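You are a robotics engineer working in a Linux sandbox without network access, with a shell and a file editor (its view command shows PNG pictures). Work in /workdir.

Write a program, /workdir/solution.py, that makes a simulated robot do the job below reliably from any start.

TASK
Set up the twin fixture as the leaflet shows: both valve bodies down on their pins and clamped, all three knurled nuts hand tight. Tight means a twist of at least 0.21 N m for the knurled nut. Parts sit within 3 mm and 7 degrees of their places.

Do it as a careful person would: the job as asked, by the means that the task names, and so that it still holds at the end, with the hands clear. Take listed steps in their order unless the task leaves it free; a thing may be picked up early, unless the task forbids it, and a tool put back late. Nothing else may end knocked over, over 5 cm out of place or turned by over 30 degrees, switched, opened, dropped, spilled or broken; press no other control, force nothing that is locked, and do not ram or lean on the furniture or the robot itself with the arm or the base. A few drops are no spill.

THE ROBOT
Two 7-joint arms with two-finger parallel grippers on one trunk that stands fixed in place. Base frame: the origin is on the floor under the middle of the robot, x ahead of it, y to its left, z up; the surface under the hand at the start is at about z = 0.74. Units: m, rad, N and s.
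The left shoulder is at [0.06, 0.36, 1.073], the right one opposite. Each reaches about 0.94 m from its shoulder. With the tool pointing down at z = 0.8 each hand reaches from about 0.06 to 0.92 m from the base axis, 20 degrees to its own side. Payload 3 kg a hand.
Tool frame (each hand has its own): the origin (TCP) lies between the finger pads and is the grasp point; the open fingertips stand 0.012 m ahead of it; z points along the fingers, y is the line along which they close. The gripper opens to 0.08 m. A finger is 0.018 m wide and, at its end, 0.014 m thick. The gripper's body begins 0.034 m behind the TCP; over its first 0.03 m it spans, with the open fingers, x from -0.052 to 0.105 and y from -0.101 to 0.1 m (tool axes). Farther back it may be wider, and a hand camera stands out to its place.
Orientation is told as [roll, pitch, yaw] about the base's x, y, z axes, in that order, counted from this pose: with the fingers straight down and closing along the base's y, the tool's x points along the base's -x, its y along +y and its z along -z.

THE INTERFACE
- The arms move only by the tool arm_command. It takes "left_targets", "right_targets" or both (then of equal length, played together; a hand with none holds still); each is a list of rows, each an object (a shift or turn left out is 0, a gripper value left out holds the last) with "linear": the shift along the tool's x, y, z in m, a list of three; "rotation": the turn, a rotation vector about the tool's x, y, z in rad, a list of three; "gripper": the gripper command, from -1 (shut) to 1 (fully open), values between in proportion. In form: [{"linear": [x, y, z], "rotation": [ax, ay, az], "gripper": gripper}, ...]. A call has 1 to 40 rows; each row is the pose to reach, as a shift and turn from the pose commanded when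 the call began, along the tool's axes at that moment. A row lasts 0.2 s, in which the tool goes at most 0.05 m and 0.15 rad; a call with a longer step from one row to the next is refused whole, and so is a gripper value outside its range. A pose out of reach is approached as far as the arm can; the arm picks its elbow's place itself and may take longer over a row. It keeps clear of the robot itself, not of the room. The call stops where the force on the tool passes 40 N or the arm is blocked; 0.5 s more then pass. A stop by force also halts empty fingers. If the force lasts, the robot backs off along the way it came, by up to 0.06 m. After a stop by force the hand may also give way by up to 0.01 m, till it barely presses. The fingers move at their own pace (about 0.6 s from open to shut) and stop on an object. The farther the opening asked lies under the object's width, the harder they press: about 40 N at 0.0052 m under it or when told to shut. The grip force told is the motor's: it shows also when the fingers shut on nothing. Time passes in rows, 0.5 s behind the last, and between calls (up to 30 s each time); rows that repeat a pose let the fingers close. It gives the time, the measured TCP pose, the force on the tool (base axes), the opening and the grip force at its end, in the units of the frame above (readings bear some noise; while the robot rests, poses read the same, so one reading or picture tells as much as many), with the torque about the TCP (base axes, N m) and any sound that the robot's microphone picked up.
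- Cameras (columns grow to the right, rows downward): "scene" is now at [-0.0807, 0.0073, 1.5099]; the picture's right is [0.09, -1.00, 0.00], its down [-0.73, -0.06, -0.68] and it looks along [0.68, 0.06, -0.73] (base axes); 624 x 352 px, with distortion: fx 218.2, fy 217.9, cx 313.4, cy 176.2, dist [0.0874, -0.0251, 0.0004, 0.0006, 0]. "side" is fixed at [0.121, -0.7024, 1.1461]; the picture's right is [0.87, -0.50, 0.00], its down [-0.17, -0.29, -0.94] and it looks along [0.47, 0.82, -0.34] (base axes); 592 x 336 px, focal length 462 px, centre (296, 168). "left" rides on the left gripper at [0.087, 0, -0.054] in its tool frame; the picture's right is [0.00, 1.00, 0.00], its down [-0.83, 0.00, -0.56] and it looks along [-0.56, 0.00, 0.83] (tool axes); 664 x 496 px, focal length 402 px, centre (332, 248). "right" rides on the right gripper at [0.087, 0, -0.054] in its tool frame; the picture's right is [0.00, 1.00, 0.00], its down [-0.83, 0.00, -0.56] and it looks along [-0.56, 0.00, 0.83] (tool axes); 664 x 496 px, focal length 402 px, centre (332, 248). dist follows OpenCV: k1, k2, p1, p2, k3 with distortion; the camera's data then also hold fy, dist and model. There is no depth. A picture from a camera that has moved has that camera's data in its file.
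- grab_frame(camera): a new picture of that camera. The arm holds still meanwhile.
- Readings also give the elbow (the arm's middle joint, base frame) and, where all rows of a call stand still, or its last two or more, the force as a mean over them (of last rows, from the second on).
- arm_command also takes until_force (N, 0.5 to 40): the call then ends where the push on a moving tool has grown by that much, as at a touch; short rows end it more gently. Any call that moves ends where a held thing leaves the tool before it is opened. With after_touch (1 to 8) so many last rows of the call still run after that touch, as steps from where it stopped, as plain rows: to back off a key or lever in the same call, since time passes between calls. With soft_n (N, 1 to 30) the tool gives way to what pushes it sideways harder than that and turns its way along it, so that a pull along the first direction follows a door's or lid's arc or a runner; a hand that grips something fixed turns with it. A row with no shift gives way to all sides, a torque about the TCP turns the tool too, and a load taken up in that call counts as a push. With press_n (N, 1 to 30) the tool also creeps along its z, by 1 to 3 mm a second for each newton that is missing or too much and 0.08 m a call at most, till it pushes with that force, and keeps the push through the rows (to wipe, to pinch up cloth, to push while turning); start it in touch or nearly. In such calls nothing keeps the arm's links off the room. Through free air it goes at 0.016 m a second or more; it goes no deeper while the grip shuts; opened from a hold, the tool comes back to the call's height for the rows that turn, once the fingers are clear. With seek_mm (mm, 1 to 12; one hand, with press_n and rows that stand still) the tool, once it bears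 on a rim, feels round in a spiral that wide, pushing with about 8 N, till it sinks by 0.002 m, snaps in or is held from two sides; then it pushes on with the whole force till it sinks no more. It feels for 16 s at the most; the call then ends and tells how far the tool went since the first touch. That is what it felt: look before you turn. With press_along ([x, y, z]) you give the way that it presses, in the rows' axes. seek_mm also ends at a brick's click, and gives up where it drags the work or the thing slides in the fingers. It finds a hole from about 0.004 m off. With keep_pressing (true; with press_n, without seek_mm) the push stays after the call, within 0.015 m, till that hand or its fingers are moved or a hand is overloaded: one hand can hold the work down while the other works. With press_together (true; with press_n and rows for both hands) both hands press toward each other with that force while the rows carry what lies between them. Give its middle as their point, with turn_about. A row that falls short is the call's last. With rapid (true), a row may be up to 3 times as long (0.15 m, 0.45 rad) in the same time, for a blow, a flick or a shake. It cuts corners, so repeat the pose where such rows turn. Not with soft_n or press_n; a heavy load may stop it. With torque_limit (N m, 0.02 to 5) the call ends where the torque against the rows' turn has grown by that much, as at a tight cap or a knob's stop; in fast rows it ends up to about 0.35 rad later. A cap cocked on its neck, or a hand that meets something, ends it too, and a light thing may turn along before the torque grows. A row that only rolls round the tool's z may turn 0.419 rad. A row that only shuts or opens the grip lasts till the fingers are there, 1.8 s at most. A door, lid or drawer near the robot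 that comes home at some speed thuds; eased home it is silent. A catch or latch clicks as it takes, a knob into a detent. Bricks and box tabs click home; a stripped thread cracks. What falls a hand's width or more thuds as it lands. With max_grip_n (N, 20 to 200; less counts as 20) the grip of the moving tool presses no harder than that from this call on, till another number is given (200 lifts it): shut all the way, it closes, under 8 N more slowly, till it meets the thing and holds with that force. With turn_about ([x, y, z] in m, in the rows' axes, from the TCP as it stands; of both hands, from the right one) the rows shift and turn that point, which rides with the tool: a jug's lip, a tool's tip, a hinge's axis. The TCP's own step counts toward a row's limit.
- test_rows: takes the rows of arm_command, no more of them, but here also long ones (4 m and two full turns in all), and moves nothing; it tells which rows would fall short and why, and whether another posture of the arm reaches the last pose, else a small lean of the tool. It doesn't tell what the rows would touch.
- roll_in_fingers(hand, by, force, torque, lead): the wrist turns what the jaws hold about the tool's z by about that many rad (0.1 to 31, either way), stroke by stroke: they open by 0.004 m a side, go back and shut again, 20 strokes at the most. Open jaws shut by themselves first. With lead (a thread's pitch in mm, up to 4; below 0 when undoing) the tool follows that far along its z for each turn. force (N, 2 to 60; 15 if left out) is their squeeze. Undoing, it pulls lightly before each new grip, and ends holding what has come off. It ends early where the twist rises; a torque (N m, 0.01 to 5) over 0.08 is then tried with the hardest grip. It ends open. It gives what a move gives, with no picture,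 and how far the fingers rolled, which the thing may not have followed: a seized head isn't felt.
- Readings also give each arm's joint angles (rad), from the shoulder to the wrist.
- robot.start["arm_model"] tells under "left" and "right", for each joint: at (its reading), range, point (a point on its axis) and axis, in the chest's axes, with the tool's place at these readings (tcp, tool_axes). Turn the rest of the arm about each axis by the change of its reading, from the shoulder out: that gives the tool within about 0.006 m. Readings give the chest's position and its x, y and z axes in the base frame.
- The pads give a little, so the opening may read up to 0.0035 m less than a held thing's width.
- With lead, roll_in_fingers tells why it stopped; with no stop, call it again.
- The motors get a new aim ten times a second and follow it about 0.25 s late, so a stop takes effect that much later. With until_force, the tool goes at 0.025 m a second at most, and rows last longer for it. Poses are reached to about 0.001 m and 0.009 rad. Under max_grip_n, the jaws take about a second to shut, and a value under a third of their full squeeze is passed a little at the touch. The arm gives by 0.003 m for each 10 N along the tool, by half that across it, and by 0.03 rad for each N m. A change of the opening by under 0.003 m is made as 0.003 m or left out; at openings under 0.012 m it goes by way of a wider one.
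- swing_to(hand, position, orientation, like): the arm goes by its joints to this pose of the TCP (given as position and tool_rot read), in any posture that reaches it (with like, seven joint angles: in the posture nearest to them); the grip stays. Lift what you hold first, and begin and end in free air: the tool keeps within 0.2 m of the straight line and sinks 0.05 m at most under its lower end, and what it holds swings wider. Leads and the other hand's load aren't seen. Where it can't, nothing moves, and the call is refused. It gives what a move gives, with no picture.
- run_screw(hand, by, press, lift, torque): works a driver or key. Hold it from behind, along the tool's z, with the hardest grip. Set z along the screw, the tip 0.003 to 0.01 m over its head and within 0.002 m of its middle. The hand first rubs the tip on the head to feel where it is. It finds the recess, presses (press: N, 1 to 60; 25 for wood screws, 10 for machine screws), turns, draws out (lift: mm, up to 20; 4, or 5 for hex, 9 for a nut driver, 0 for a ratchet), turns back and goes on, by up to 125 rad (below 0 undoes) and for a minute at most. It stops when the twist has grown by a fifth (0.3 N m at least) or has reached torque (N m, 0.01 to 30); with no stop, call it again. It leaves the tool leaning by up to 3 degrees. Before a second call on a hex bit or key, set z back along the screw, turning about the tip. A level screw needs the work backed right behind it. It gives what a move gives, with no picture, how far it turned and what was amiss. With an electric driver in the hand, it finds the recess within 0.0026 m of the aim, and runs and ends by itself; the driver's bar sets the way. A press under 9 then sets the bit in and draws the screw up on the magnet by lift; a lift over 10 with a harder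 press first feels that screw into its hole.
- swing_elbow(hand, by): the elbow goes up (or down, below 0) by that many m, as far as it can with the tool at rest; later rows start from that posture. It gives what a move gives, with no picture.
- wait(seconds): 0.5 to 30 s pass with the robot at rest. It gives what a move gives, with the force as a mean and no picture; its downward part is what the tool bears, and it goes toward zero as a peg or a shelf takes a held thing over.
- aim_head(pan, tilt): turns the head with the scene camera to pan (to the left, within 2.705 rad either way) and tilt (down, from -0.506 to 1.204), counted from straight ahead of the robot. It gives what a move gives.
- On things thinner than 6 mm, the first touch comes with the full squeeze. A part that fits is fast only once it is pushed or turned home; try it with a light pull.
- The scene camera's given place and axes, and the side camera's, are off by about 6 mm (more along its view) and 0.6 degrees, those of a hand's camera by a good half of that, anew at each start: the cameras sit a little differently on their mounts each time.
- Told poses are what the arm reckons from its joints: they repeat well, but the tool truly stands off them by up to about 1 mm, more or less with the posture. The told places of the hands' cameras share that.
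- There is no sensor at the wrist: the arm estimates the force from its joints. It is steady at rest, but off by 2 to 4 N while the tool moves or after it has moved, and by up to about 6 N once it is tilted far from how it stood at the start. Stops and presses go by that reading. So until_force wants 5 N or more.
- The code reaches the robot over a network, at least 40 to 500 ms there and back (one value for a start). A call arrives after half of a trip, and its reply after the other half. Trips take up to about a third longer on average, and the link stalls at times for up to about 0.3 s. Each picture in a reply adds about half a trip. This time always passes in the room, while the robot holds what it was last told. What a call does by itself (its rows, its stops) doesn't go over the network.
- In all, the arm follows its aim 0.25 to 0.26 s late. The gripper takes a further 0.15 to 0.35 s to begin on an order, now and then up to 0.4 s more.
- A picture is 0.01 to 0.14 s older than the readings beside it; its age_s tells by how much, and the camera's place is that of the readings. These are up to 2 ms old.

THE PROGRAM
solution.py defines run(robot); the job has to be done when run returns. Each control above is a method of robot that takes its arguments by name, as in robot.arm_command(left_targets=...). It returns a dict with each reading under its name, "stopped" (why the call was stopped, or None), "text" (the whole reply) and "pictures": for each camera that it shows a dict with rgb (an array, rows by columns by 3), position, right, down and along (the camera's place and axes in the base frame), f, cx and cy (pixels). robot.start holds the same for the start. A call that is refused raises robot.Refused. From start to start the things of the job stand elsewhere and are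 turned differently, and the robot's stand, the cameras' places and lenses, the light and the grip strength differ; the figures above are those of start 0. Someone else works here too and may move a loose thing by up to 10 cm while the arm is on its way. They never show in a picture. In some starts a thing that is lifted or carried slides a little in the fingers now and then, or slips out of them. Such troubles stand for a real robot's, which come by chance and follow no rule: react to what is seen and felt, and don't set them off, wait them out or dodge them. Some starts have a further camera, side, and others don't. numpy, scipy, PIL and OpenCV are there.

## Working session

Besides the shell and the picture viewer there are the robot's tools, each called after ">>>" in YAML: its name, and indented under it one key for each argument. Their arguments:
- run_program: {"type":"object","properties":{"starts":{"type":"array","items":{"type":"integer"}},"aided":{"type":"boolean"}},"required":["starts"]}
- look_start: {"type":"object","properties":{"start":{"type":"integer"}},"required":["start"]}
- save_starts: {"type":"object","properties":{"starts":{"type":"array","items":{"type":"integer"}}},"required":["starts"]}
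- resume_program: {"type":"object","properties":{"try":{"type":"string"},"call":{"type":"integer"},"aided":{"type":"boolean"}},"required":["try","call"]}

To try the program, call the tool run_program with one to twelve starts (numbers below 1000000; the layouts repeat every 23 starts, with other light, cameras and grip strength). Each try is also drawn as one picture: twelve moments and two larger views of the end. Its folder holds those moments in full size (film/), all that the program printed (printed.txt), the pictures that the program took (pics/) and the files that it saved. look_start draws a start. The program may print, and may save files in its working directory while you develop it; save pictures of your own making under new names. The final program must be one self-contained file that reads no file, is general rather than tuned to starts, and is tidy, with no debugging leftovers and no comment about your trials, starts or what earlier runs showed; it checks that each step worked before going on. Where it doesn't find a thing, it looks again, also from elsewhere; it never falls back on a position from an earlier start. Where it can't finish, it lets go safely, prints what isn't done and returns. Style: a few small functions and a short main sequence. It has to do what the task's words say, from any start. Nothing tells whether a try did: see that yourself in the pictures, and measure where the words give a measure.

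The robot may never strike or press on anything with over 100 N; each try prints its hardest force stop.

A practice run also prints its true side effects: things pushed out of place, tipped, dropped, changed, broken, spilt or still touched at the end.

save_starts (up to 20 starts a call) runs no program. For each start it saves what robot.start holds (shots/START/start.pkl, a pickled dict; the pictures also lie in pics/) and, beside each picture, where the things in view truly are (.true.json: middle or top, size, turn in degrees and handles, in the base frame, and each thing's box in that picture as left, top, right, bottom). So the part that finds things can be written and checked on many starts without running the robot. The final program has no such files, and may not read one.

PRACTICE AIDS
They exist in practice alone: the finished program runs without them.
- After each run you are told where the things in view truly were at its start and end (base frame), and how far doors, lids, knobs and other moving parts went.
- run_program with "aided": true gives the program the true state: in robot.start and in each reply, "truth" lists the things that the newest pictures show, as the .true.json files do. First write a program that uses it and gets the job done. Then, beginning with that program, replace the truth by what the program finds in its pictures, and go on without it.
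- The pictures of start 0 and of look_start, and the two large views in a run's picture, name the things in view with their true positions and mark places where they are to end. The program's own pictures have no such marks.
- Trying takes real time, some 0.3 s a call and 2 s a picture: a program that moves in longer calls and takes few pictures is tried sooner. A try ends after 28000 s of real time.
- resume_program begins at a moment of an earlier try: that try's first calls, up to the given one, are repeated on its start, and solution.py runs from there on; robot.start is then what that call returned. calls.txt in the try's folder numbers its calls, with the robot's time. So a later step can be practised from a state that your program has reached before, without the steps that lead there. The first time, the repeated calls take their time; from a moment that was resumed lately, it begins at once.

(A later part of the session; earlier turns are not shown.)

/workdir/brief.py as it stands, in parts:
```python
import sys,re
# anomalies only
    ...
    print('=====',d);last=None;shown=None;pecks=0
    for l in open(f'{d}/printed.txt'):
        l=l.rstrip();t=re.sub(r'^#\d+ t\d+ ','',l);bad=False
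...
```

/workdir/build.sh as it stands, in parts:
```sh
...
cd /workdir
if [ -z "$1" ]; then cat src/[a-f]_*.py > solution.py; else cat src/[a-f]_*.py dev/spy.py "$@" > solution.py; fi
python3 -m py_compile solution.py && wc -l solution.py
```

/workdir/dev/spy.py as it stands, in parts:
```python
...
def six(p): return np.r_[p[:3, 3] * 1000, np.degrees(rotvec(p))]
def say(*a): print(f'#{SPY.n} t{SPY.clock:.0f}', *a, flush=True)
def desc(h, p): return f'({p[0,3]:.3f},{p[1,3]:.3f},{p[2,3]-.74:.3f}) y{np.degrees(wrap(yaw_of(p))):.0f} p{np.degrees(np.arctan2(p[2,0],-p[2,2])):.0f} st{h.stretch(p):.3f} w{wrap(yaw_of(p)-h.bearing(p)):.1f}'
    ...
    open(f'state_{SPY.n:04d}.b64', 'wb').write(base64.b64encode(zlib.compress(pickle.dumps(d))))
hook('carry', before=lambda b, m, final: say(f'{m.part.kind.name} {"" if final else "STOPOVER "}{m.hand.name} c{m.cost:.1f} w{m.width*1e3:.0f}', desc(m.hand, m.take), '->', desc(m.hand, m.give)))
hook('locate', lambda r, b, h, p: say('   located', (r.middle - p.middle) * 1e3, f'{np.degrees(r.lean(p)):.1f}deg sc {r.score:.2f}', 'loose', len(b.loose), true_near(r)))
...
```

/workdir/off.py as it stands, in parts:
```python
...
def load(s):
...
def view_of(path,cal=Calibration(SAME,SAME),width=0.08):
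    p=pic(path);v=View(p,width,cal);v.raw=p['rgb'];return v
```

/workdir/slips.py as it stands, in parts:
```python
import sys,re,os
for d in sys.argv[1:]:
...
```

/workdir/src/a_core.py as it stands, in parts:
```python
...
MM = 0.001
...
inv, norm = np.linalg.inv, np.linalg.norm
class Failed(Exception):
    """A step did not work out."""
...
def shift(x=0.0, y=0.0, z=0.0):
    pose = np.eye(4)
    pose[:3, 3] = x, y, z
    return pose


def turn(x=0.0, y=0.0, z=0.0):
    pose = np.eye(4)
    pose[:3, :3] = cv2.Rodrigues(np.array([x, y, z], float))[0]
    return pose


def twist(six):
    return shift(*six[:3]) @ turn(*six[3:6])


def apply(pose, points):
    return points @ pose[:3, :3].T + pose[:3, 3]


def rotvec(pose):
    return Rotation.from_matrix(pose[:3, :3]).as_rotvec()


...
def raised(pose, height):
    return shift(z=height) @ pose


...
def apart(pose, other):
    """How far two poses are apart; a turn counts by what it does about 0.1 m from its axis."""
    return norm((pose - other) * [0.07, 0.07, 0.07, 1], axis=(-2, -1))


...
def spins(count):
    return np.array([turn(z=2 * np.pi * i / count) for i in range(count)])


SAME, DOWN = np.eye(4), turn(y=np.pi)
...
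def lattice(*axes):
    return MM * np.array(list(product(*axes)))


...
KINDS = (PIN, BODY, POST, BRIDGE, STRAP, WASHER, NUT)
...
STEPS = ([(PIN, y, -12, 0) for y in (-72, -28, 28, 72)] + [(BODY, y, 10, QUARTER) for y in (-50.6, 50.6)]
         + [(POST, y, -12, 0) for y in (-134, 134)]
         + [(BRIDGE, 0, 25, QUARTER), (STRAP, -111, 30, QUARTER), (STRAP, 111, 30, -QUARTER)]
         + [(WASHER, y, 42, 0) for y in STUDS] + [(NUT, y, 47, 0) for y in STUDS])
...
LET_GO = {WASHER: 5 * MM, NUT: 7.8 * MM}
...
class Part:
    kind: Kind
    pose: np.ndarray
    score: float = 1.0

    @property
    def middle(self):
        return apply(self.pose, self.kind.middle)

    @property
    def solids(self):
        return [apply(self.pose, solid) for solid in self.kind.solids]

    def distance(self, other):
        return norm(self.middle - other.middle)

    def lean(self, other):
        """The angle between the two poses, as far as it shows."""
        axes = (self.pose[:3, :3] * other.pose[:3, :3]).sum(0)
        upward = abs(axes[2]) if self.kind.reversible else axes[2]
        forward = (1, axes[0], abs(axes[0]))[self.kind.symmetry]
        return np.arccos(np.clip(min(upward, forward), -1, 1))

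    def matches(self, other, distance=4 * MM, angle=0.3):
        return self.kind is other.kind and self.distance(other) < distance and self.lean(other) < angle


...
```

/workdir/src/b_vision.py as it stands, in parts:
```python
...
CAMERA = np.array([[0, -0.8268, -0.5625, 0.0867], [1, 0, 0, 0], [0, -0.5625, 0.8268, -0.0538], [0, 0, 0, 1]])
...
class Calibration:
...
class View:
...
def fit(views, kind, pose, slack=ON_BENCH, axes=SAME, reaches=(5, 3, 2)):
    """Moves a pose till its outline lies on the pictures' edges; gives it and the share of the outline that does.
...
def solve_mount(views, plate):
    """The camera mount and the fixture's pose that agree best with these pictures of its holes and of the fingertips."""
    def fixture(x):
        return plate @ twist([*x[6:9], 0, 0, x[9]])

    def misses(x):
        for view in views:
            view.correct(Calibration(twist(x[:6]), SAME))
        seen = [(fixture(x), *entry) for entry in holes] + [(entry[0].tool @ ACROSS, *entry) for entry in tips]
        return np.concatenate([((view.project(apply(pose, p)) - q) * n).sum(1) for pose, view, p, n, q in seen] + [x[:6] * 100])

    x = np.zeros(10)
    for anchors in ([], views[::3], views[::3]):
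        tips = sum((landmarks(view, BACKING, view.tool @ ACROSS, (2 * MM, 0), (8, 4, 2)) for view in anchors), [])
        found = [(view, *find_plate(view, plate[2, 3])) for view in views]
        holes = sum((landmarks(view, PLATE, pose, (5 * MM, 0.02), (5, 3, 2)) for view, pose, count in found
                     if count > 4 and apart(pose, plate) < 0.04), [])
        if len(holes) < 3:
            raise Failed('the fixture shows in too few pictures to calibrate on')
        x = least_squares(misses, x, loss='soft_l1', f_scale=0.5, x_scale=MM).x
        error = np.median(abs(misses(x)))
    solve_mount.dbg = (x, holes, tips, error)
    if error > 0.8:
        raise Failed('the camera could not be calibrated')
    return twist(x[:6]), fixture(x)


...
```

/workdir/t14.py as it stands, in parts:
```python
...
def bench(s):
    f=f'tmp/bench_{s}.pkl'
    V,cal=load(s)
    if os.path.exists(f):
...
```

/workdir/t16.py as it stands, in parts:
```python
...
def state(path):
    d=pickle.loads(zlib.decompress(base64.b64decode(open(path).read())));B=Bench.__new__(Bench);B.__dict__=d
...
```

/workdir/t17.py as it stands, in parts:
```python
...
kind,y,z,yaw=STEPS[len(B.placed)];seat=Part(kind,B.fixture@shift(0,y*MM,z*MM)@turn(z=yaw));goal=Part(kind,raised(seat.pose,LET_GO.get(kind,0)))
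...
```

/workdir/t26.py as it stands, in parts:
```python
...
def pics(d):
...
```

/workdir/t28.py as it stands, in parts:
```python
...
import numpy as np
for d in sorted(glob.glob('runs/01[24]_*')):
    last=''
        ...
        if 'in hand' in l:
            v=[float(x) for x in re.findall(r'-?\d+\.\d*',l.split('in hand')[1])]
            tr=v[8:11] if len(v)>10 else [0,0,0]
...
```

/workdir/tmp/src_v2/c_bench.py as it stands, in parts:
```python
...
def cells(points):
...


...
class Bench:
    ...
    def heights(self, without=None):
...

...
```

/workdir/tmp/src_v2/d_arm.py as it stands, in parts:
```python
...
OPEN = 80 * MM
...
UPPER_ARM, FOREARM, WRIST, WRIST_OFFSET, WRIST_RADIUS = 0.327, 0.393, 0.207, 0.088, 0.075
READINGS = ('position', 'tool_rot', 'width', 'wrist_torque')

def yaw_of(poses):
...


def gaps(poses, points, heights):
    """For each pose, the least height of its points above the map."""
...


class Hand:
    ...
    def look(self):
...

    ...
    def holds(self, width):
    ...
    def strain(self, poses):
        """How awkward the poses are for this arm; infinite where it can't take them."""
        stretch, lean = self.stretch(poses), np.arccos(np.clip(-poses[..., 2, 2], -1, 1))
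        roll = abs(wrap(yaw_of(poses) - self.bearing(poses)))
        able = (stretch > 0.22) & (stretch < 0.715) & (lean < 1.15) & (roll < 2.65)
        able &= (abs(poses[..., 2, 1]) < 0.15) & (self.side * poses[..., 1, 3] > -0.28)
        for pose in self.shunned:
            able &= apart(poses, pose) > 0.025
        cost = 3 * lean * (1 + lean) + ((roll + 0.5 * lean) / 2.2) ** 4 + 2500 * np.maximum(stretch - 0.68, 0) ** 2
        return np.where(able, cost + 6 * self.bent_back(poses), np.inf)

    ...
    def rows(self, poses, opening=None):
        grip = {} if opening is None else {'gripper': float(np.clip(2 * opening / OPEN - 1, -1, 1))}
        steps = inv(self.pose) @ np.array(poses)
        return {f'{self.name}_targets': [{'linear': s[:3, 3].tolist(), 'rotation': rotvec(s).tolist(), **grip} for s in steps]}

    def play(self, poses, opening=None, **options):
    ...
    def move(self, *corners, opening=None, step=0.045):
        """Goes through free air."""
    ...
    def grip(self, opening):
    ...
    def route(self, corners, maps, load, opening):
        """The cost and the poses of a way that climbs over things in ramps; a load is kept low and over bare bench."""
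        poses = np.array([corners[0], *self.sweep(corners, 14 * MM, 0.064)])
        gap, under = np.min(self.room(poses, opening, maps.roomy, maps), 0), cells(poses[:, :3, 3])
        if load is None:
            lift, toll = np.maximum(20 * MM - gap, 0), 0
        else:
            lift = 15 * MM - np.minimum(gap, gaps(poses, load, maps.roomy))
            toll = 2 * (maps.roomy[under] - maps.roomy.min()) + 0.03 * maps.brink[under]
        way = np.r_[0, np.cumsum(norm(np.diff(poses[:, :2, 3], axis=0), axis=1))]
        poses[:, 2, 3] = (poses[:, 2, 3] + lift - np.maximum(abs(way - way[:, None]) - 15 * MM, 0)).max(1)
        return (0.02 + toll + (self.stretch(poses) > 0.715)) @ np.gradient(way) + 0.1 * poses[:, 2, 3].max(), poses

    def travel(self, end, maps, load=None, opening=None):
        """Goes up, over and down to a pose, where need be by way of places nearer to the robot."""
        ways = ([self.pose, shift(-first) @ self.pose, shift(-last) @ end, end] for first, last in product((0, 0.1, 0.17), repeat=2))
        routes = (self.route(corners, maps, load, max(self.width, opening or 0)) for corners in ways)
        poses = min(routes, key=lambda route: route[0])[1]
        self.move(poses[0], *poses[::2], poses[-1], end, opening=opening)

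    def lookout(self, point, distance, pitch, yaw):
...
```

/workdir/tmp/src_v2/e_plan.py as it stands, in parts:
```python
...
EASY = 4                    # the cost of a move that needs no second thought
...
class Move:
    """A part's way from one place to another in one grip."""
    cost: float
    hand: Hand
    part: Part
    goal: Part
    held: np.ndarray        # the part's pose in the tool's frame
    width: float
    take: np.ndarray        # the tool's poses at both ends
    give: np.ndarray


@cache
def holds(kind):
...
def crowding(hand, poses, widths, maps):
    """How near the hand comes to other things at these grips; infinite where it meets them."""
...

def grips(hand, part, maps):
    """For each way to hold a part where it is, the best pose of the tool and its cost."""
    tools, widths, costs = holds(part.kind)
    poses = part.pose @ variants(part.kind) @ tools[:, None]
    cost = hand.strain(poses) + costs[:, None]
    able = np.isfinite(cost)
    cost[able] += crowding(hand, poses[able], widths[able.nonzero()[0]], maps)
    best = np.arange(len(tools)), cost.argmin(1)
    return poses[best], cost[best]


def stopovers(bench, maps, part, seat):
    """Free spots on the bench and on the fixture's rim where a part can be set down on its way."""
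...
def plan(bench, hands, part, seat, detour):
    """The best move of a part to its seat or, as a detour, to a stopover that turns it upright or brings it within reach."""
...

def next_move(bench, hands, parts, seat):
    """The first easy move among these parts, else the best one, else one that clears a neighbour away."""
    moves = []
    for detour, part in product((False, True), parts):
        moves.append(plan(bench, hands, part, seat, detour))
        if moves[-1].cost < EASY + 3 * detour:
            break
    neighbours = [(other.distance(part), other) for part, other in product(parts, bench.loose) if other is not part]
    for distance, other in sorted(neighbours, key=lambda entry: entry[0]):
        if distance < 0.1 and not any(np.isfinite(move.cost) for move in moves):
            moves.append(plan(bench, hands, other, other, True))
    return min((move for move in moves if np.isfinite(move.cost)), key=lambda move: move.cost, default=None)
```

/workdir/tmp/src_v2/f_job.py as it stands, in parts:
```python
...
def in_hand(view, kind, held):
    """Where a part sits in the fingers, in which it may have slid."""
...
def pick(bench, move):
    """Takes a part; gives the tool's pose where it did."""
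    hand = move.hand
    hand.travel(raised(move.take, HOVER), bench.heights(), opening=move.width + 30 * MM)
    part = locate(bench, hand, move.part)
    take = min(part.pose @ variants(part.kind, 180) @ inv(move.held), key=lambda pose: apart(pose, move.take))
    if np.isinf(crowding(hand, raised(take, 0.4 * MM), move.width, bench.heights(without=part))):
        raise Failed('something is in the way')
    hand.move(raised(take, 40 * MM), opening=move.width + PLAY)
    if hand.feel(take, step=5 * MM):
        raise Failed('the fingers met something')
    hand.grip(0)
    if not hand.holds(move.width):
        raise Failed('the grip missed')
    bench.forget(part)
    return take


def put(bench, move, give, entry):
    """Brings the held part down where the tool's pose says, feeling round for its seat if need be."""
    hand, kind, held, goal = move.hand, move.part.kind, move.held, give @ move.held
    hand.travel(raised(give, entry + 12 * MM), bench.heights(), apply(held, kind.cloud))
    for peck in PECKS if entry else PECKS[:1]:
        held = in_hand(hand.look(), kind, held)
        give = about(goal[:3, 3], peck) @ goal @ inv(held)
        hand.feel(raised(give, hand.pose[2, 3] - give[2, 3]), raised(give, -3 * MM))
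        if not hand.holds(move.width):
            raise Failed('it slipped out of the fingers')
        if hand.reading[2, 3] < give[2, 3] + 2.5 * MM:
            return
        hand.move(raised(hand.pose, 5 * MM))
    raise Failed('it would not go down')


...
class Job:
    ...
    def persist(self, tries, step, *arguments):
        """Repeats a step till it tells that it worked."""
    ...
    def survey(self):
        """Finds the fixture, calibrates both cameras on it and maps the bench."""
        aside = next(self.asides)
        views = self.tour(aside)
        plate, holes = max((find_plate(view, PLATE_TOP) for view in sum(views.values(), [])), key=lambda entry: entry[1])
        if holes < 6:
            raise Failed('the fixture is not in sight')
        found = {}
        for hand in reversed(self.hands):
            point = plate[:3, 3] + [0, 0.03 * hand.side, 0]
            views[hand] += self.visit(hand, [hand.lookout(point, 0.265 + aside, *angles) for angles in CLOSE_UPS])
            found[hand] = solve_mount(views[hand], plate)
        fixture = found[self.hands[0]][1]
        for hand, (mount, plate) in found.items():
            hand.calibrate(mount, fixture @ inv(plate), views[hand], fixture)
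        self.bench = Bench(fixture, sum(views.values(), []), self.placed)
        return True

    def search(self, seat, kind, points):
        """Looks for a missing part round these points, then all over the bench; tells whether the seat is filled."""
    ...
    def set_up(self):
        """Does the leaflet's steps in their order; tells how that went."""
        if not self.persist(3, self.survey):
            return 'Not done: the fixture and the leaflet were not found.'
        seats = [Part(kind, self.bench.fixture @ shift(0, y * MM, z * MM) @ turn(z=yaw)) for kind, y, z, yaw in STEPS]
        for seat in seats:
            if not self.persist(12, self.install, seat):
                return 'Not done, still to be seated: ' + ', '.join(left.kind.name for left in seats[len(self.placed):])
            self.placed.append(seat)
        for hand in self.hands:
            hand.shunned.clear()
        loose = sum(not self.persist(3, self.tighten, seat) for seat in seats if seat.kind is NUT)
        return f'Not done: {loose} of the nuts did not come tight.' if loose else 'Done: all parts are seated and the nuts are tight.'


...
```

```bash
cd /workdir && cat > t29.py <<'EOF'
from t26 import *
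for d in sorted(glob.glob('runs/014_*'))[:6]:
    P=pics(d);T=open(f'{d}/texts.txt').read().split('\n#');D=[];L=[];ang=[]
    for n,f in P.items():
        b=T[n-2];arm='left' if 'left' in f else 'right'
        if 'arm_command' not in b.split('\n')[0]:continue
        p=np.array(eval(re.search(arm+r'_position: (.*)',b)[1]));r=np.array(eval(re.search(arm+r'_tool_rot: (.*)',b)[1]));j=json.load(open(f[:-4]+'.json'))
        axes=np.array([j['right'],j['down'],j['along']]).T;told=shift(*j['position'])@turn(*Rotation.from_matrix(axes).as_rotvec());tool=told@inv(CAMERA)
        rd=shift(*p)@turn(*Rotation.from_euler('xyz',r).as_rotvec())@DOWN
        e=inv(rd)@tool;L.append(np.r_[e[:3,3]*1e3,rotvec(e)*1e3]);D.append((tool[:3,3]-p)*1e3)
    L=np.array(L);print(d,'tool frame mean',L.mean(0),'sd',L.std(0),'world',np.mean(D,0));print(np.array(D)[:14].T)
EOF
python3 t29.py; sed -n '/^#4 /,/^#6 /p' runs/014_start1/texts.txt
```

```text
runs/014_start1 tool frame mean [-0.27  0.05 -0.06  1.3  -0.07 -0.09] sd [0.59 0.62 0.36 1.26 1.62 0.9 ] world [ 0.45 -0.43 -0.04]
[[ 0.77  0.8   0.84  0.5  -0.88 -0.57 -0.76  0.05 -0.23 -0.61 -0.56 -0.73  1.61  0.67]
 [-0.    0.57 -0.7  -0.65 -0.96 -0.96 -1.09 -0.85 -0.88 -0.77 -1.08 -1.24 -0.71 -0.2 ]
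 [-0.05 -0.64 -0.2   0.69  0.19  0.5   1.31  0.29  0.8   0.37  0.13  0.03 -0.39 -0.75]]
runs/014_start10 tool frame mean [-0.32 -0.15  0.03 -0.42  0.75  0.33] sd [0.48 0.55 0.34 1.32 1.63 0.91] world [-0.31  0.24 -0.03]
[[-0.5  -0.41 -0.67  0.34 -0.03  0.   -0.11 -0.19  0.13  0.15 -0.23 -0.22  0.21 -0.12]
 [-0.26 -0.28 -0.07 -0.15  0.54  0.94  0.81  1.01  0.6   0.85  0.9   1.02 -0.76 -0.31]
 [-0.33  0.36  0.2  -0.28 -0.05  0.98 -0.13  0.19 -0.01  0.2   0.04  0.17 -0.01 -0.15]]
runs/014_start11 tool frame mean [-0.14  0.12  0.13  0.05  0.74 -0.56] sd [0.57 0.44 0.35 0.98 0.92 0.79] world [-0.12 -0.29 -0.12]
[[ 0.11  0.93 -0.16  0.   -0.93 -0.79 -0.88 -0.68 -0.67 -0.67 -0.56 -0.91  0.2  -0.02]
 [-0.12 -0.46 -1.61 -0.39 -0.21  0.13  0.86 -0.13  0.75 -0.28  0.22 -0.36 -0.77 -0.44]
 [-0.68 -1.23 -0.48 -0.45  0.11  0.05 -0.31 -0.05 -0.48 -0.19  0.33  0.38 -0.23 -0.47]]
runs/014_start14 tool frame mean [ 0.07  0.34 -0.    0.07  0.69 -0.57] sd [0.52 0.56 0.38 0.95 0.88 0.95] world [ 0.46 -0.09  0.01]
[[ 1.    0.25  0.39  1.14 -0.5   0.07 -0.54 -0.11 -0.27  0.39  0.33 -0.43  1.    0.73]
 [-0.04  0.32  0.15  0.78 -1.04 -1.21 -0.68 -0.89 -0.99 -1.6  -0.81 -0.64  0.59 -0.07]
 [-0.02 -1.08 -0.93 -0.07  0.47 -0.47  0.52  0.12  0.4   0.28  0.59  0.44 -0.13  0.35]]
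runs/014_start17 tool frame mean [-0.24 -0.21 -0.14  0.38  0.08 -0.79] sd [0.62 0.55 0.3  0.92 1.03 1.23] world [0.28 0.41 0.11]
[[-0.5  -0.33 -0.86 -0.16  1.08  1.16  1.    0.27  1.16  1.11  0.88  0.75 -0.28 -0.59]
 [ 0.33  0.92 -0.4   0.35  0.55  0.92  0.75  0.55  0.22  0.25  0.38  0.68 -0.14  0.28]
 [-0.15  0.83  0.29 -0.46 -0.15 -0.06 -0.03 -0.75  0.15  0.28  0.08 -0.06  0.07 -0.53]]
runs/014_start2 tool frame mean [-0.24 -0.   -0.08  0.65 -0.1   0.33] sd [0.5  0.52 0.28 1.03 1.24 0.92] world [-0.17  0.28  0.07]
[[-0.47 -0.3  -0.68 -0.66  0.17 -0.19 -0.25 -0.04  0.24  0.09 -0.12 -0.05 -0.63 -0.79]
 [-0.27 -0.81 -0.56 -0.4   0.45  0.74  0.13  0.96  0.77  0.74  0.56  1.45 -0.41 -0.26]
 [-0.13 -0.64 -0.02  0.08 -0.13 -0.05  0.64 -0.    0.56  0.54  0.1   0.51 -0.01 -0.36]]
#4 arm_command {'left_targets': 6}
clock: 8.3
left_position: [0.6999, 0.4799, 1.1008]
left_tool_rot: [0.004, 0.201, -0.001]
left_force: [0.3, -0.5, 0.9]
left_wrist_torque: [0.01, 0.07, -0.03]
left_width: 0.08
left_finger_force: 0.1
left_joint angles: [-0.03, 0.461, -0.19, 1.326, 0.04, 1.559, -0.216]
left_elbow: [0.2728, 0.3819, 1.3201]
right_position: [0.3501, -0.5793, 1.0801]
right_tool_rot: [0.0, 0.0, 0.0]
right_force: [-0.4, -0.3, 0.8]
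right_wrist_torque: [0.01, -0.11, -0.11]
right_width: 0.08
right_finger_force: 0.1
right_joint angles: [-0.215, -0.63, -0.391, 2.602, -0.25, 1.145, -0.431]
right_elbow: [-0.0679, -0.3639, 1.3729]
left joints allow a turn about the tool's z of: [3.491, -2.443]
chest position: [-0.0004, -0.0002, 1.0729]
chest axes: [[1.0, -0.0001, 0.0004], [0.0001, 1.0, 0.0], [-0.0004, 0.0, 1.0]]
head pan, tilt: [0.03, 0.812]
#5 grab_frame {'camera': 'left'}
taken
#6 arm_command {'left_targets': 7}
```

```bash
cd /workdir && cp -r src tmp/src_v3 && python3 - <<'EOF'
import re
def sub(f,a,b):
    s=open(f).read();assert s.count(a)==1,(f,a,s.count(a));open(f,'w').write(s.replace(a,b))
sub('src/b_vision.py',"    solve_mount.dbg = (x, holes, tips, error)\n","")
sub('src/d_arm.py',"""        steps = inv(self.pose) @ np.array(poses)
        return {f'{self.name}_targets': [{'linear': s[:3, 3].tolist(), 'rotation': rotvec(s).tolist(), **grip} for s in steps]}
""","""        rows, turned = [], np.zeros(3)
        for step in inv(self.pose) @ np.array(poses):
            short = rotvec(step)
            turned = min(short, short * (1 - 2 * np.pi / max(norm(short), 1e-9)), key=lambda way: norm(way - turned))
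            rows.append({'linear': step[:3, 3].tolist(), 'rotation': turned.tolist(), **grip})
        return {f'{self.name}_targets': rows}
""")
sub('src/d_arm.py',"""            lift = 15 * MM - np.minimum(gap, gaps(poses, load, maps.roomy))
            toll = 2 * (maps.roomy[under] - maps.roomy.min()) + 0.03 * maps.brink[under]
""","""            lift = 12 * MM - np.minimum(gap, gaps(poses, load, maps.roomy))
            toll = 2 * (maps.roomy[under] - maps.roomy.min()) + 0.03 * maps.brink[under] + 0.5 * (poses[:, 2, 3] + lift - maps.roomy.min())
""")
sub('src/d_arm.py',"""        \"\"\"Goes up, over and down to a pose, where need be by way of places nearer to the robot.\"\"\"
        ways = ([self.pose, shift(-first) @ self.pose, shift(-last) @ end, end] for first, last in product((0, 0.1, 0.17), repeat=2))
        routes = (self.route(corners, maps, load, max(self.width, opening or 0)) for corners in ways)
        poses = min(routes, key=lambda route: route[0])[1]
        self.move(poses[0], *poses[::2], poses[-1], end, opening=opening)
""","""        \"\"\"Goes up, over and down to a pose, round things where that pays; a load is carried gently.\"\"\"
        ways = ([self.pose, first @ self.pose, last @ end, end] for first, last in product(ASIDES[:2 if load is None else None], repeat=2))
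        routes = (self.route(corners, maps, load, max(self.width, opening or 0)) for corners in ways)
        poses = min(routes, key=lambda route: route[0])[1]
        if load is None:
            self.move(*poses[::2], poses[-1], end, opening=opening)
        else:
            self.move(*poses, end, step=21 * MM)
""")
sub('src/d_arm.py',"READINGS = (","ASIDES = (SAME, shift(-0.16), shift(-0.08), shift(-0.02, 0.07), shift(-0.02, -0.07))      # of a way's corners\nREADINGS = (")
sub('src/d_arm.py',"(roll < 2.65)","(roll < 2.6)")
sub('src/e_plan.py',"""    give: np.ndarray

""","""    give: np.ndarray
    rough: bool = False     # the part may turn as the fingers shut

""")
sub('src/e_plan.py',"""def grips(hand, part, maps):""","""def blinded(poses, part, maps):
    \"\"\"Whether something stands between the camera and the part's foot as the hand nears these grips.\"\"\"
    eyes = lattice([87], (-18, 18), [-74]) @ poses[:, :3, :3].swapaxes(1, 2) + poses[:, None, :3, 3]
    line = np.linspace(part.foot, eyes, 21)[4:]
    return (line[..., 2] < maps.tight[cells(line)]).any((0, 2))


def grips(hand, part, maps):""")
sub('src/e_plan.py',"""widths[able.nonzero()[0]], maps)
""","""widths[able.nonzero()[0]], maps) + 1.2 * blinded(poses[able], part, maps)
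""")
sub('src/a_core.py',"""    def distance(self, other):""","""    @property
    def foot(self):
        return np.r_[self.middle[:2], apply(self.pose, self.kind.points)[:, 2].min()]

    def distance(self, other):""")
sub('src/e_plan.py',"""def next_move(bench, hands, parts, seat):
    \"\"\"The first easy move among these parts, else the best one, else one that clears a neighbour away.\"\"\"
    moves = []
    for detour, part in product((False, True), parts):
        moves.append(plan(bench, hands, part, seat, detour))
        if moves[-1].cost < EASY + 3 * detour:
            break
""","""def pull_clear(bench, hand, part):
    \"\"\"The best move that pinches a hemmed-in part any way that fits and takes it to open bench.\"\"\"
    maps, points = bench.heights(without=part), np.vstack(part.solids)
    above = part.foot + [0, 0, max(14 * MM, np.ptp(points[:, 2]) - 25 * MM)]
    takes = np.array([shift(*above) @ spin @ DOWN @ shift(off * MM) for spin in spins(36) for off in range(-12, 13, 3)])
    widths = 2 * abs((points - above) @ takes[:, :3, 1].T).max(0)
    cost = 40 + hand.strain(takes) + 3 * blinded(takes, part, maps) + 250 * norm(takes[:, :3, 3] - above, axis=1)
    cost += sum(crowding(hand, takes, share * widths, maps) for share in (0, 0.5, 1)) + np.where(widths < OPEN - 6 * MM, 0, np.inf)
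    moves = []
    for spot in stopovers(bench, maps, part, part)[:16]:
        way = shift(*spot - part.foot)
        total = cost + hand.strain(way @ takes) + crowding(hand, way @ takes, widths, maps) + 20 * norm(spot - part.foot)
        best, goal = total.argmin(), Part(part.kind, way @ part.pose)
        moves.append(Move(total[best], hand, part, goal, inv(takes[best]) @ part.pose, widths[best], takes[best], way @ takes[best], True))
    return min(moves, key=lambda move: move.cost)


def next_move(bench, hands, parts, seat):
    \"\"\"The first easy move among these parts, else the best one, else one that clears a neighbour away.\"\"\"
    moves = []
    for detour, part in product((False, True), parts):
        moves.append(plan(bench, hands, part, seat, detour))
        if moves[-1].cost < EASY + 3 * detour:
            return min(moves, key=lambda move: move.cost)
    hemmed_in = [part for part in parts if bench.heights(without=part).wide[cells(part.foot)] > part.foot[2] + 5 * MM]
    moves += [pull_clear(bench, hand, part) for hand, part in product(hands, hemmed_in)]
""")
sub('src/f_job.py',"""    if np.isinf(crowding(hand, raised(take, 0.4 * MM), move.width, bench.heights(without=part))):
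""","""    if apart(take, move.take) > 3 * MM and np.isinf(crowding(hand, raised(take, MM), move.width, bench.heights(without=part))):
""")
sub('src/f_job.py',"""    hand.grip(0)
    if not hand.holds(move.width):
        raise Failed('the grip missed')
""","""    hand.grip(0)
    if move.rough and hand.width > 4 * MM:
        move.width = hand.width
    if not hand.holds(move.width):
        raise Failed('the grip missed')
""")
sub('src/f_job.py',"""        held = in_hand(hand.look(), kind, held)
""","""        held = held if move.rough else in_hand(hand.look(), kind, held)
""")
sub('src/f_job.py',"if holes < 6:","if holes < 5:")
sub('src/f_job.py',"self.persist(12, self.install, seat)","self.persist(16, self.install, seat)")
s=open('dev/spy.py').read()
s=s.replace("def say(*a): print(f'#{SPY.n} t{SPY.clock:.0f}', *a, flush=True)","LOG = open('log.txt', 'w'); real_print = print\ndef print(*a):\n    real_print(*a, file=LOG, flush=True)\n    if str(a[0]).startswith(('Done', 'Not done')): real_print(*a)\ndef say(*a): print(f'#{SPY.n} t{SPY.clock:.0f}', *a)")
s=s.replace('''{"" if final else "STOPOVER "}''','''{"" if final else "ROUGH STOPOVER " if m.rough else "STOPOVER "}''')
open('dev/spy.py','w').write(s)
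s=open('brief.py').read().replace("import sys,re","import sys,re,os").replace("open(f'{d}/printed.txt')","open(f'{d}/log.txt' if os.path.exists(f'{d}/log.txt') else f'{d}/printed.txt')");open('brief.py','w').write(s)
EOF
for n in 0135 0171 0264; do echo == $n; python3 t17.py runs/014_start1/state_$n.b64; done
```

```text
== 0135
locati STOP l c50.9 w34 (0.806,0.281,0.015) yaw -180 pitch  -0 st 0.672 w -2.3 -> (0.663,0.439,0.015) yaw -180 pitch  -0 st 0.532 w -2.5 34.0s
locati STOP l c15.7 w18 (0.654,0.447,0.017) yaw -112 pitch -30 st 0.585 w -1.3 -> (0.640,-0.125,0.046) yaw -150 pitch  60 st 0.652 w -1.1 25.5s
locati  l c0.7 w8 (0.646,-0.121,0.058) yaw -120 pitch  -0 st 0.674 w -0.6 -> (0.691,0.027,0.046) yaw  -75 pitch  -0 st 0.630 w -0.0 0.5s
== 0171
locati STOP l c50.9 w34 (0.806,0.281,0.015) yaw -180 pitch  -0 st 0.672 w -2.3 -> (0.663,0.439,0.015) yaw -180 pitch  -0 st 0.532 w -2.5 35.7s
locati STOP l c15.7 w18 (0.654,0.447,0.017) yaw -112 pitch -30 st 0.585 w -1.3 -> (0.640,-0.125,0.046) yaw -150 pitch  60 st 0.652 w -1.1 21.3s
locati  l c0.7 w8 (0.646,-0.121,0.058) yaw -120 pitch  -0 st 0.674 w -0.6 -> (0.691,0.027,0.046) yaw  -75 pitch  -0 st 0.630 w -0.0 0.6s
== 0264
locati STOP l c49.7 w34 (0.806,0.281,0.015) yaw -180 pitch  -0 st 0.672 w -2.3 -> (0.623,0.279,0.015) yaw -180 pitch  -0 st 0.493 w -2.2 19.2s
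locati STOP r c15.4 w18 (0.608,0.271,0.017) yaw   68 pitch -30 st 0.684 w -0.4 -> (0.641,0.054,0.046) yaw  135 pitch  60 st 0.642 w 1.0 4.4s
locati  r c0.7 w8 (0.647,0.049,0.058) yaw   90 pitch  -0 st 0.631 w 0.2 -> (0.691,0.071,0.046) yaw  120 pitch  -0 st 0.681 w 0.7 0.3s
```

```bash
cd /workdir && cat > t30.py <<'EOF'
# collect first in-hand pictures with truth
from t16 import *
from t26 import pics
import re
out=[]
for d in sorted(glob.glob('runs/01[24]_*')):
    P=pics(d);B=state(sorted(glob.glob(d+'/state_*.b64'))[0]);L=open(d+'/printed.txt').read().splitlines();first=False
    seats=[Part(k,B.fixture@shift(0,y*MM,z*MM)@turn(z=yaw)) for k,y,z,yaw in STEPS]
    for l in L:
        m=re.match(r'#\d+ t\d+ ([a-z ]+?) (STOPOVER )?(left|right) c.*-> \((.*?)\)',l)
        if m: first=not m[2];kind=next(k for k in KINDS if k.name==m[1]);arm=m[3];g=np.array(eval(m[4]))
        if 'in hand' in l and first:
            first=False;v=[float(x) for x in re.findall(r'-?\d+\.\d*',l.split('in hand')[1])]
            if len(v)<11:continue
            seat=min((s for s in seats if s.kind is kind),key=lambda s:norm(s.middle[:2]-g[:2]))
            exp=raised(seat.pose,LET_GO.get(kind,0)+(kind.entry+12)*MM)
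            out.append(dict(d=d,n=int(l.split()[0][1:]),f=P[int(l.split()[0][1:])],kind=KINDS.index(kind),cal=B.cal[arm=='right'],w=v[7]*MM,exp=exp,delta=v[:3],rot=v[3:6],err=v[8:11],arm=arm))
pickle.dump(out,open('tmp/inhand.pkl','wb'));print(len(out))
EOF
python3 t30.py
cat > t31.py <<'EOF'
from off import *
exec(open('src/f_job.py').read())
from multiprocessing import Pool
E=pickle.load(open('tmp/inhand.pkl','rb'))
def variant(view,kind,held,aheads,downs,tilts,lat,pen,need):
    axes, expected = turn(z=yaw_of(view.tool)), Part(kind, view.tool @ held)
    part = Part(kind, *fit([view], kind, expected.pose, (MM, 0.4 * MM, 0.3 * MM, 0.01, 0.02, 0.01), axes))
    if part.score < 0.55 or not part.matches(expected, 1.2 * MM, 0.04):
        slides = [shift(z=-down * MM) @ view.tool @ twist([ahead * MM, 0, 0, 0, tilt, 0]) @ held for ahead, down, tilt in product(aheads,downs,tilts)]
        fits = [Part(kind, *fit([view], kind, pose, (lat*MM, 0.4 * MM, 3 * MM, 0.01, 0.1, 0.01), axes)) for pose in slides]
        part = max([part] + [f for f in fits if f.score>need], key=lambda other: other.score - pen * other.distance(expected))
    return inv(view.tool) @ part.pose if part.score > 0.4 else held
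VARS=[((-3,0,3),(0,3,6),(-.2,0,.2),1,10,0),((0,),(0,3,6),(-.15,0,.15),0.5,20,0.55),((0,),(0,3,6),(-.15,0,.15),0.3,20,0.55),((-2,0,2),(0,3,6),(-.15,0,.15),0.5,30,0.55)]
def one(e):
    k=KINDS[e['kind']];v=view_of(e['f'],Calibration(*e['cal']),e['w'])
    # expected: undo the logged fit's change
    exp=e['exp'];held=inv(v.tool)@exp
    old=Part(k,v.tool@variant(v,k,held,*VARS[0])).middle
    true=old+np.array(e['err'])*MM
    return [np.r_[(Part(k,exp).middle-true)*1e3,0]]+[np.r_[(Part(k,v.tool@h).middle-true)*1e3,np.degrees(norm(rotvec(h@inv(held))))] for h in [variant(v,k,held,*V) for V in VARS]]
if __name__=='__main__':
    R=np.array(Pool(os.cpu_count()).map(one,E))
    for d in set(e['d'] for e in E):
        for a in('left','right'):
            i=[j for j,e in enumerate(E) if e['d']==d and e['arm']==a]
            if i:R[i,:,:3]-=np.median(R[i,1,:3],axis=0)
    H=norm(R[:,:,:2],axis=2);print(np.percentile(H,[50,90,97,100],axis=0).T)
    for e,r,h in zip(E,R,H):
        if h[1:].max()>1.8:print(e['d'][5:],e['n'],KINDS[e['kind']].name[:6],' | '.join(str(x.round(1)) for x in r))
EOF
nproc; time python3 t31.py
```

```text
233
2
[[0.82 1.88 3.11 3.82]
 [0.5  1.03 1.52 3.2 ]
 [0.53 1.39 2.63 4.58]
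 [0.53 1.37 2.46 4.58]
 [0.51 1.14 2.06 4.09]]
012_start0 238 washer [ 0.6  0.8 -1.2  0. ] | [ 1.1  0.1 -0.1  0.9] | [ 2.1  1.1 -0.9  1.2] | [ 2.1  1.1 -0.9  1.2] | [ 2.1  1.1 -0.9  1.2]
012_start16 229 washer [ 1.8 -0.2 -1.6  0. ] | [ 1.5  0.3 -0.8  2. ] | [ 1.8 -0.2 -1.6  0. ] | [ 1.8 -0.2 -1.6  0. ] | [ 1.  -0.  -0.5  1.9]
012_start2 44 locati [-0.3 -0.7  0.4  0. ] | [ 0.5  1.8 -2.2  1.5] | [-0.  -0.9  0.4  0.1] | [-0.  -0.9  0.4  0.1] | [ 0.4  1.1 -1.6  0.8]
012_start2 95 locati [-1.4  2.5  3.3  0. ] | [-0.5 -0.2  0.3  1.8] | [-1.   2.4  2.7  1. ] | [-0.5 -0.2  0.4  1.4] | [-1.   2.4  2.7  1. ]
012_start6 119 valve  [-1.6 -3.1  3.7  0. ] | [-0.5  0.   0.1  0.3] | [-1.2 -4.4  3.3  1.7] | [-1.2 -4.4  3.3  1.7] | [-0.3 -1.   0.7  0.4]
012_start6 186 heel p [-0.6  2.1 -1.5  0. ] | [-0.1  2.4 -1.5  0.1] | [-0.1  2.4 -1.5  0.1] | [-0.1  2.4 -1.5  0.1] | [ 0.2  4.1 -2.7  1.1]
012_start6 246 washer [-0.1  0.5 -1.7  0. ] | [ 0.2  0.8 -0.4  1.1] | [ 0.1  2.  -1.3  2.3] | [ 0.1  2.  -1.3  2.3] | [ 0.2  1.1 -0.6  1.2]
014_start1 44 locati [-1.5 -2.8  1.4  0. ] | [ 0.   0.  -0.5  2.8] | [-0.6 -2.4  1.4  0.1] | [-0.6 -2.4  1.4  0.1] | [-0.6 -2.4  1.4  0.1]
014_start10 90 locati [-0.9  2.9  2.2  0. ] | [ 0.1  0.1 -0.3  2.6] | [-0.5  3.1  2.1  0.2] | [-0.5  3.1  2.1  0.2] | [-0.1  1.   0.4  1.7]
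014_start11 229 washer [-2.1 -1.9 -1.1  0. ] | [0.1 0.  0.  0.5] | [-2.1 -1.9 -1.1  0. ] | [-2.1 -1.9 -1.1  0. ] | [-0.6 -0.6  0.4  0.1]
014_start11 241 washer [1.8 0.7 1.9 0. ] | [1.8 0.7 1.2 1.5] | [1.8 0.7 1.2 1.5] | [1.8 0.7 1.2 1.5] | [1.8 0.7 1.2 1.5]
014_start14 79 locati [-1.3  1.5  0.6  0. ] | [-0.4  1.   0.7  0.3] | [-1.3  1.5  0.6  0. ] | [-1.3  1.5  0.6  0. ] | [-1.3  1.5  0.6  0. ]
014_start21 46 locati [-1.3 -1.7  1.8  0. ] | [-0.4  1.1 -1.9  3.5] | [-1.3 -1.7  1.8  0. ] | [-1.3 -1.7  1.8  0. ] | [-0.4  0.3 -0.8  1.9]
014_start3 290 bridge [-1.1  3.4 -1.5  0. ] | [-0.7  0.1  0.5  1.8] | [-1.1  3.4 -1.5  0. ] | [-1.1  3.4 -1.5  0. ] | [-1.1  3.4 -1.5  0. ]
014_start3 329 strap  [-0.4 -0.3 -2.6  0. ] | [ 0.1 -3.2 -1.   1.4] | [-0.4 -0.3 -2.6  0. ] | [-0.4 -0.3 -2.6  0. ] | [-0.4 -0.3 -2.6  0. ]
014_start3 400 washer [-1.7 -3.2  1.3  0. ] | [ 0.  -0.7  0.8  2.5] | [-0.4 -2.   1.8  1.6] | [-0.4 -2.   1.8  1.5] | [-0.4 -2.   1.8  1.6]
014_start4 228 heel p [-0.9  3.5  2.5  0. ] | [-0.9  0.   0.1  2. ] | [-0.9  3.5  2.5  0. ] | [-0.9  3.5  2.5  0. ] | [-1.6  1.3  2.4  0.1]
014_start4 277 washer [-0.3  3.8 -2.2  0. ] | [-1.   0.4 -0.8  0.5] | [-0.3  3.8 -2.2  0. ] | [-0.3  3.8 -2.2  0. ] | [-1.3  1.7 -1.7  0.1]
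014_start5 57 locati [ 0.  -2.2 -0.9  0. ] | [ 0.  -2.2 -0.9  0. ] | [ 0.  -2.2 -0.9  0. ] | [ 0.  -2.2 -0.9  0. ] | [ 0.  -2.2 -0.9  0. ]
014_start7 82 locati [ 1.6 -1.1  0.3  0. ] | [ 0.5 -1.   0.   0.5] | [ 1.6 -1.1  0.3  0. ] | [ 1.6 -1.1  0.3  0. ] | [ 1.6 -1.1  0.3  0. ]
014_start9 246 washer [-0.3  3.1 -1.1  0. ] | [ 0.6 -0.1 -0.3  1.1] | [-0.3  3.1 -1.1  0. ] | [-0.3  3.1 -1.1  0. ] | [ 0.6  1.  -1.1  0.3]
real	1m16.043s
user	2m23.729s
sys	0m0.988s
```

```bash
cd /workdir && python3 - <<'EOF'
s=open('t31.py').read()
s=s.replace("""    true=old+np.array(e['err'])*MM
""","""    true=old+np.array(e['err'])*MM
    exp=shift(*(old-np.array(e['delta'])*MM-Part(k,exp).middle))@exp;held=inv(v.tool)@exp
""")
open('t31.py','w').write(s)
EOF
time python3 t31.py
```

```text
[[0.61 1.33 1.55 2.92]
 [0.55 1.2  2.09 6.53]
 [0.54 1.15 1.43 2.92]
 [0.54 1.15 1.42 2.92]
 [0.54 1.16 1.44 2.45]]
012_start0 177 strap  [ 0.  -0.5 -0.4  0. ] | [-0.1  2.1 -0.2  0.4] | [-0.1 -0.4  0.3  0.9] | [-0.  -0.4  0.3  0.9] | [-0.1 -0.4  0.3  0.9]
012_start2 131 heel p [-0.  -0.1  0.9  0. ] | [-0.1  3.3 -5.   1.3] | [-0.  -0.1  0.9  0. ] | [-0.  -0.1  0.9  0. ] | [-0.  -0.1  0.9  0. ]
012_start2 191 strap  [-0.5 -1.4  3.8  0. ] | [ 0.9  1.9 -1.   7.3] | [ 0.9 -0.2  1.3  5.4] | [ 0.9 -0.1  1.2  5.5] | [ 0.9 -0.2  1.3  5.4]
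012_start6 186 heel p [-0.4 -0.3  0.8  0. ] | [ 0.   3.3 -2.4  0.8] | [-0.4 -0.3  0.8  0. ] | [-0.4 -0.3  0.8  0. ] | [-0.4 -0.3  0.8  0. ]
014_start10 90 locati [-0.5  0.6 -0.2  0. ] | [-0.   0.7  0.2  2. ] | [-0.5  0.6 -0.2  0. ] | [-0.5  0.6 -0.2  0. ] | [-0.2  1.9  1.1  1.3]
014_start10 141 heel p [-0.1 -0.1  0.6  0. ] | [ 1.5 -6.4 -5.9 12.2] | [-0.1 -0.1  0.6  0. ] | [-0.1 -0.1  0.6  0. ] | [-0.1 -0.1  0.6  0. ]
014_start11 229 washer [-2.  -2.1 -0.4  0. ] | [0.1 0.  0.  0.5] | [-2.  -2.1 -0.4  0. ] | [-2.  -2.1 -0.4  0. ] | [-0.6 -0.7  0.5  0.2]
014_start11 241 washer [ 0.8 -0.1 -0.2  0. ] | [2.8 1.7 0.8 2.1] | [ 0.8 -0.1 -0.2  0. ] | [ 0.8 -0.1 -0.2  0. ] | [2.2 1.2 1.  1.8]
014_start21 133 heel p [-1.  -0.3  2.3  0. ] | [ 0.2  1.9 -0.8  0.5] | [-0.1  1.3 -0.7  5.1] | [-0.1  1.3 -0.7  5. ] | [-0.1  1.4 -0.7  0.6]
014_start3 329 strap  [-0.1 -0.4 -1.6  0. ] | [ 0.3 -3.1 -1.   1.4] | [ 0.3 -1.7  2.3  6.1] | [ 0.3 -1.6  2.5  6.3] | [ 0.4 -2.4 -0.7  1. ]
014_start4 289 washer [-0.   0.2  0.8  0. ] | [-0.5  2.8 -2.2  1.8] | [-0.2  0.2 -0.4  0.2] | [-0.2  0.2 -0.3  0.2] | [-0.4  1.2 -1.1  0.4]
014_start9 246 washer [ 0.6 -0.5  2.   0. ] | [ 0.8 -0.  -0.3  1.4] | [ 0.7 -0.4 -0.1  1.5] | [ 0.7 -0.4 -0.   1.6] | [ 0.9  1.6 -1.5  0.3]
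real	0m52.487s
user	1m38.114s
sys	0m0.797s
```

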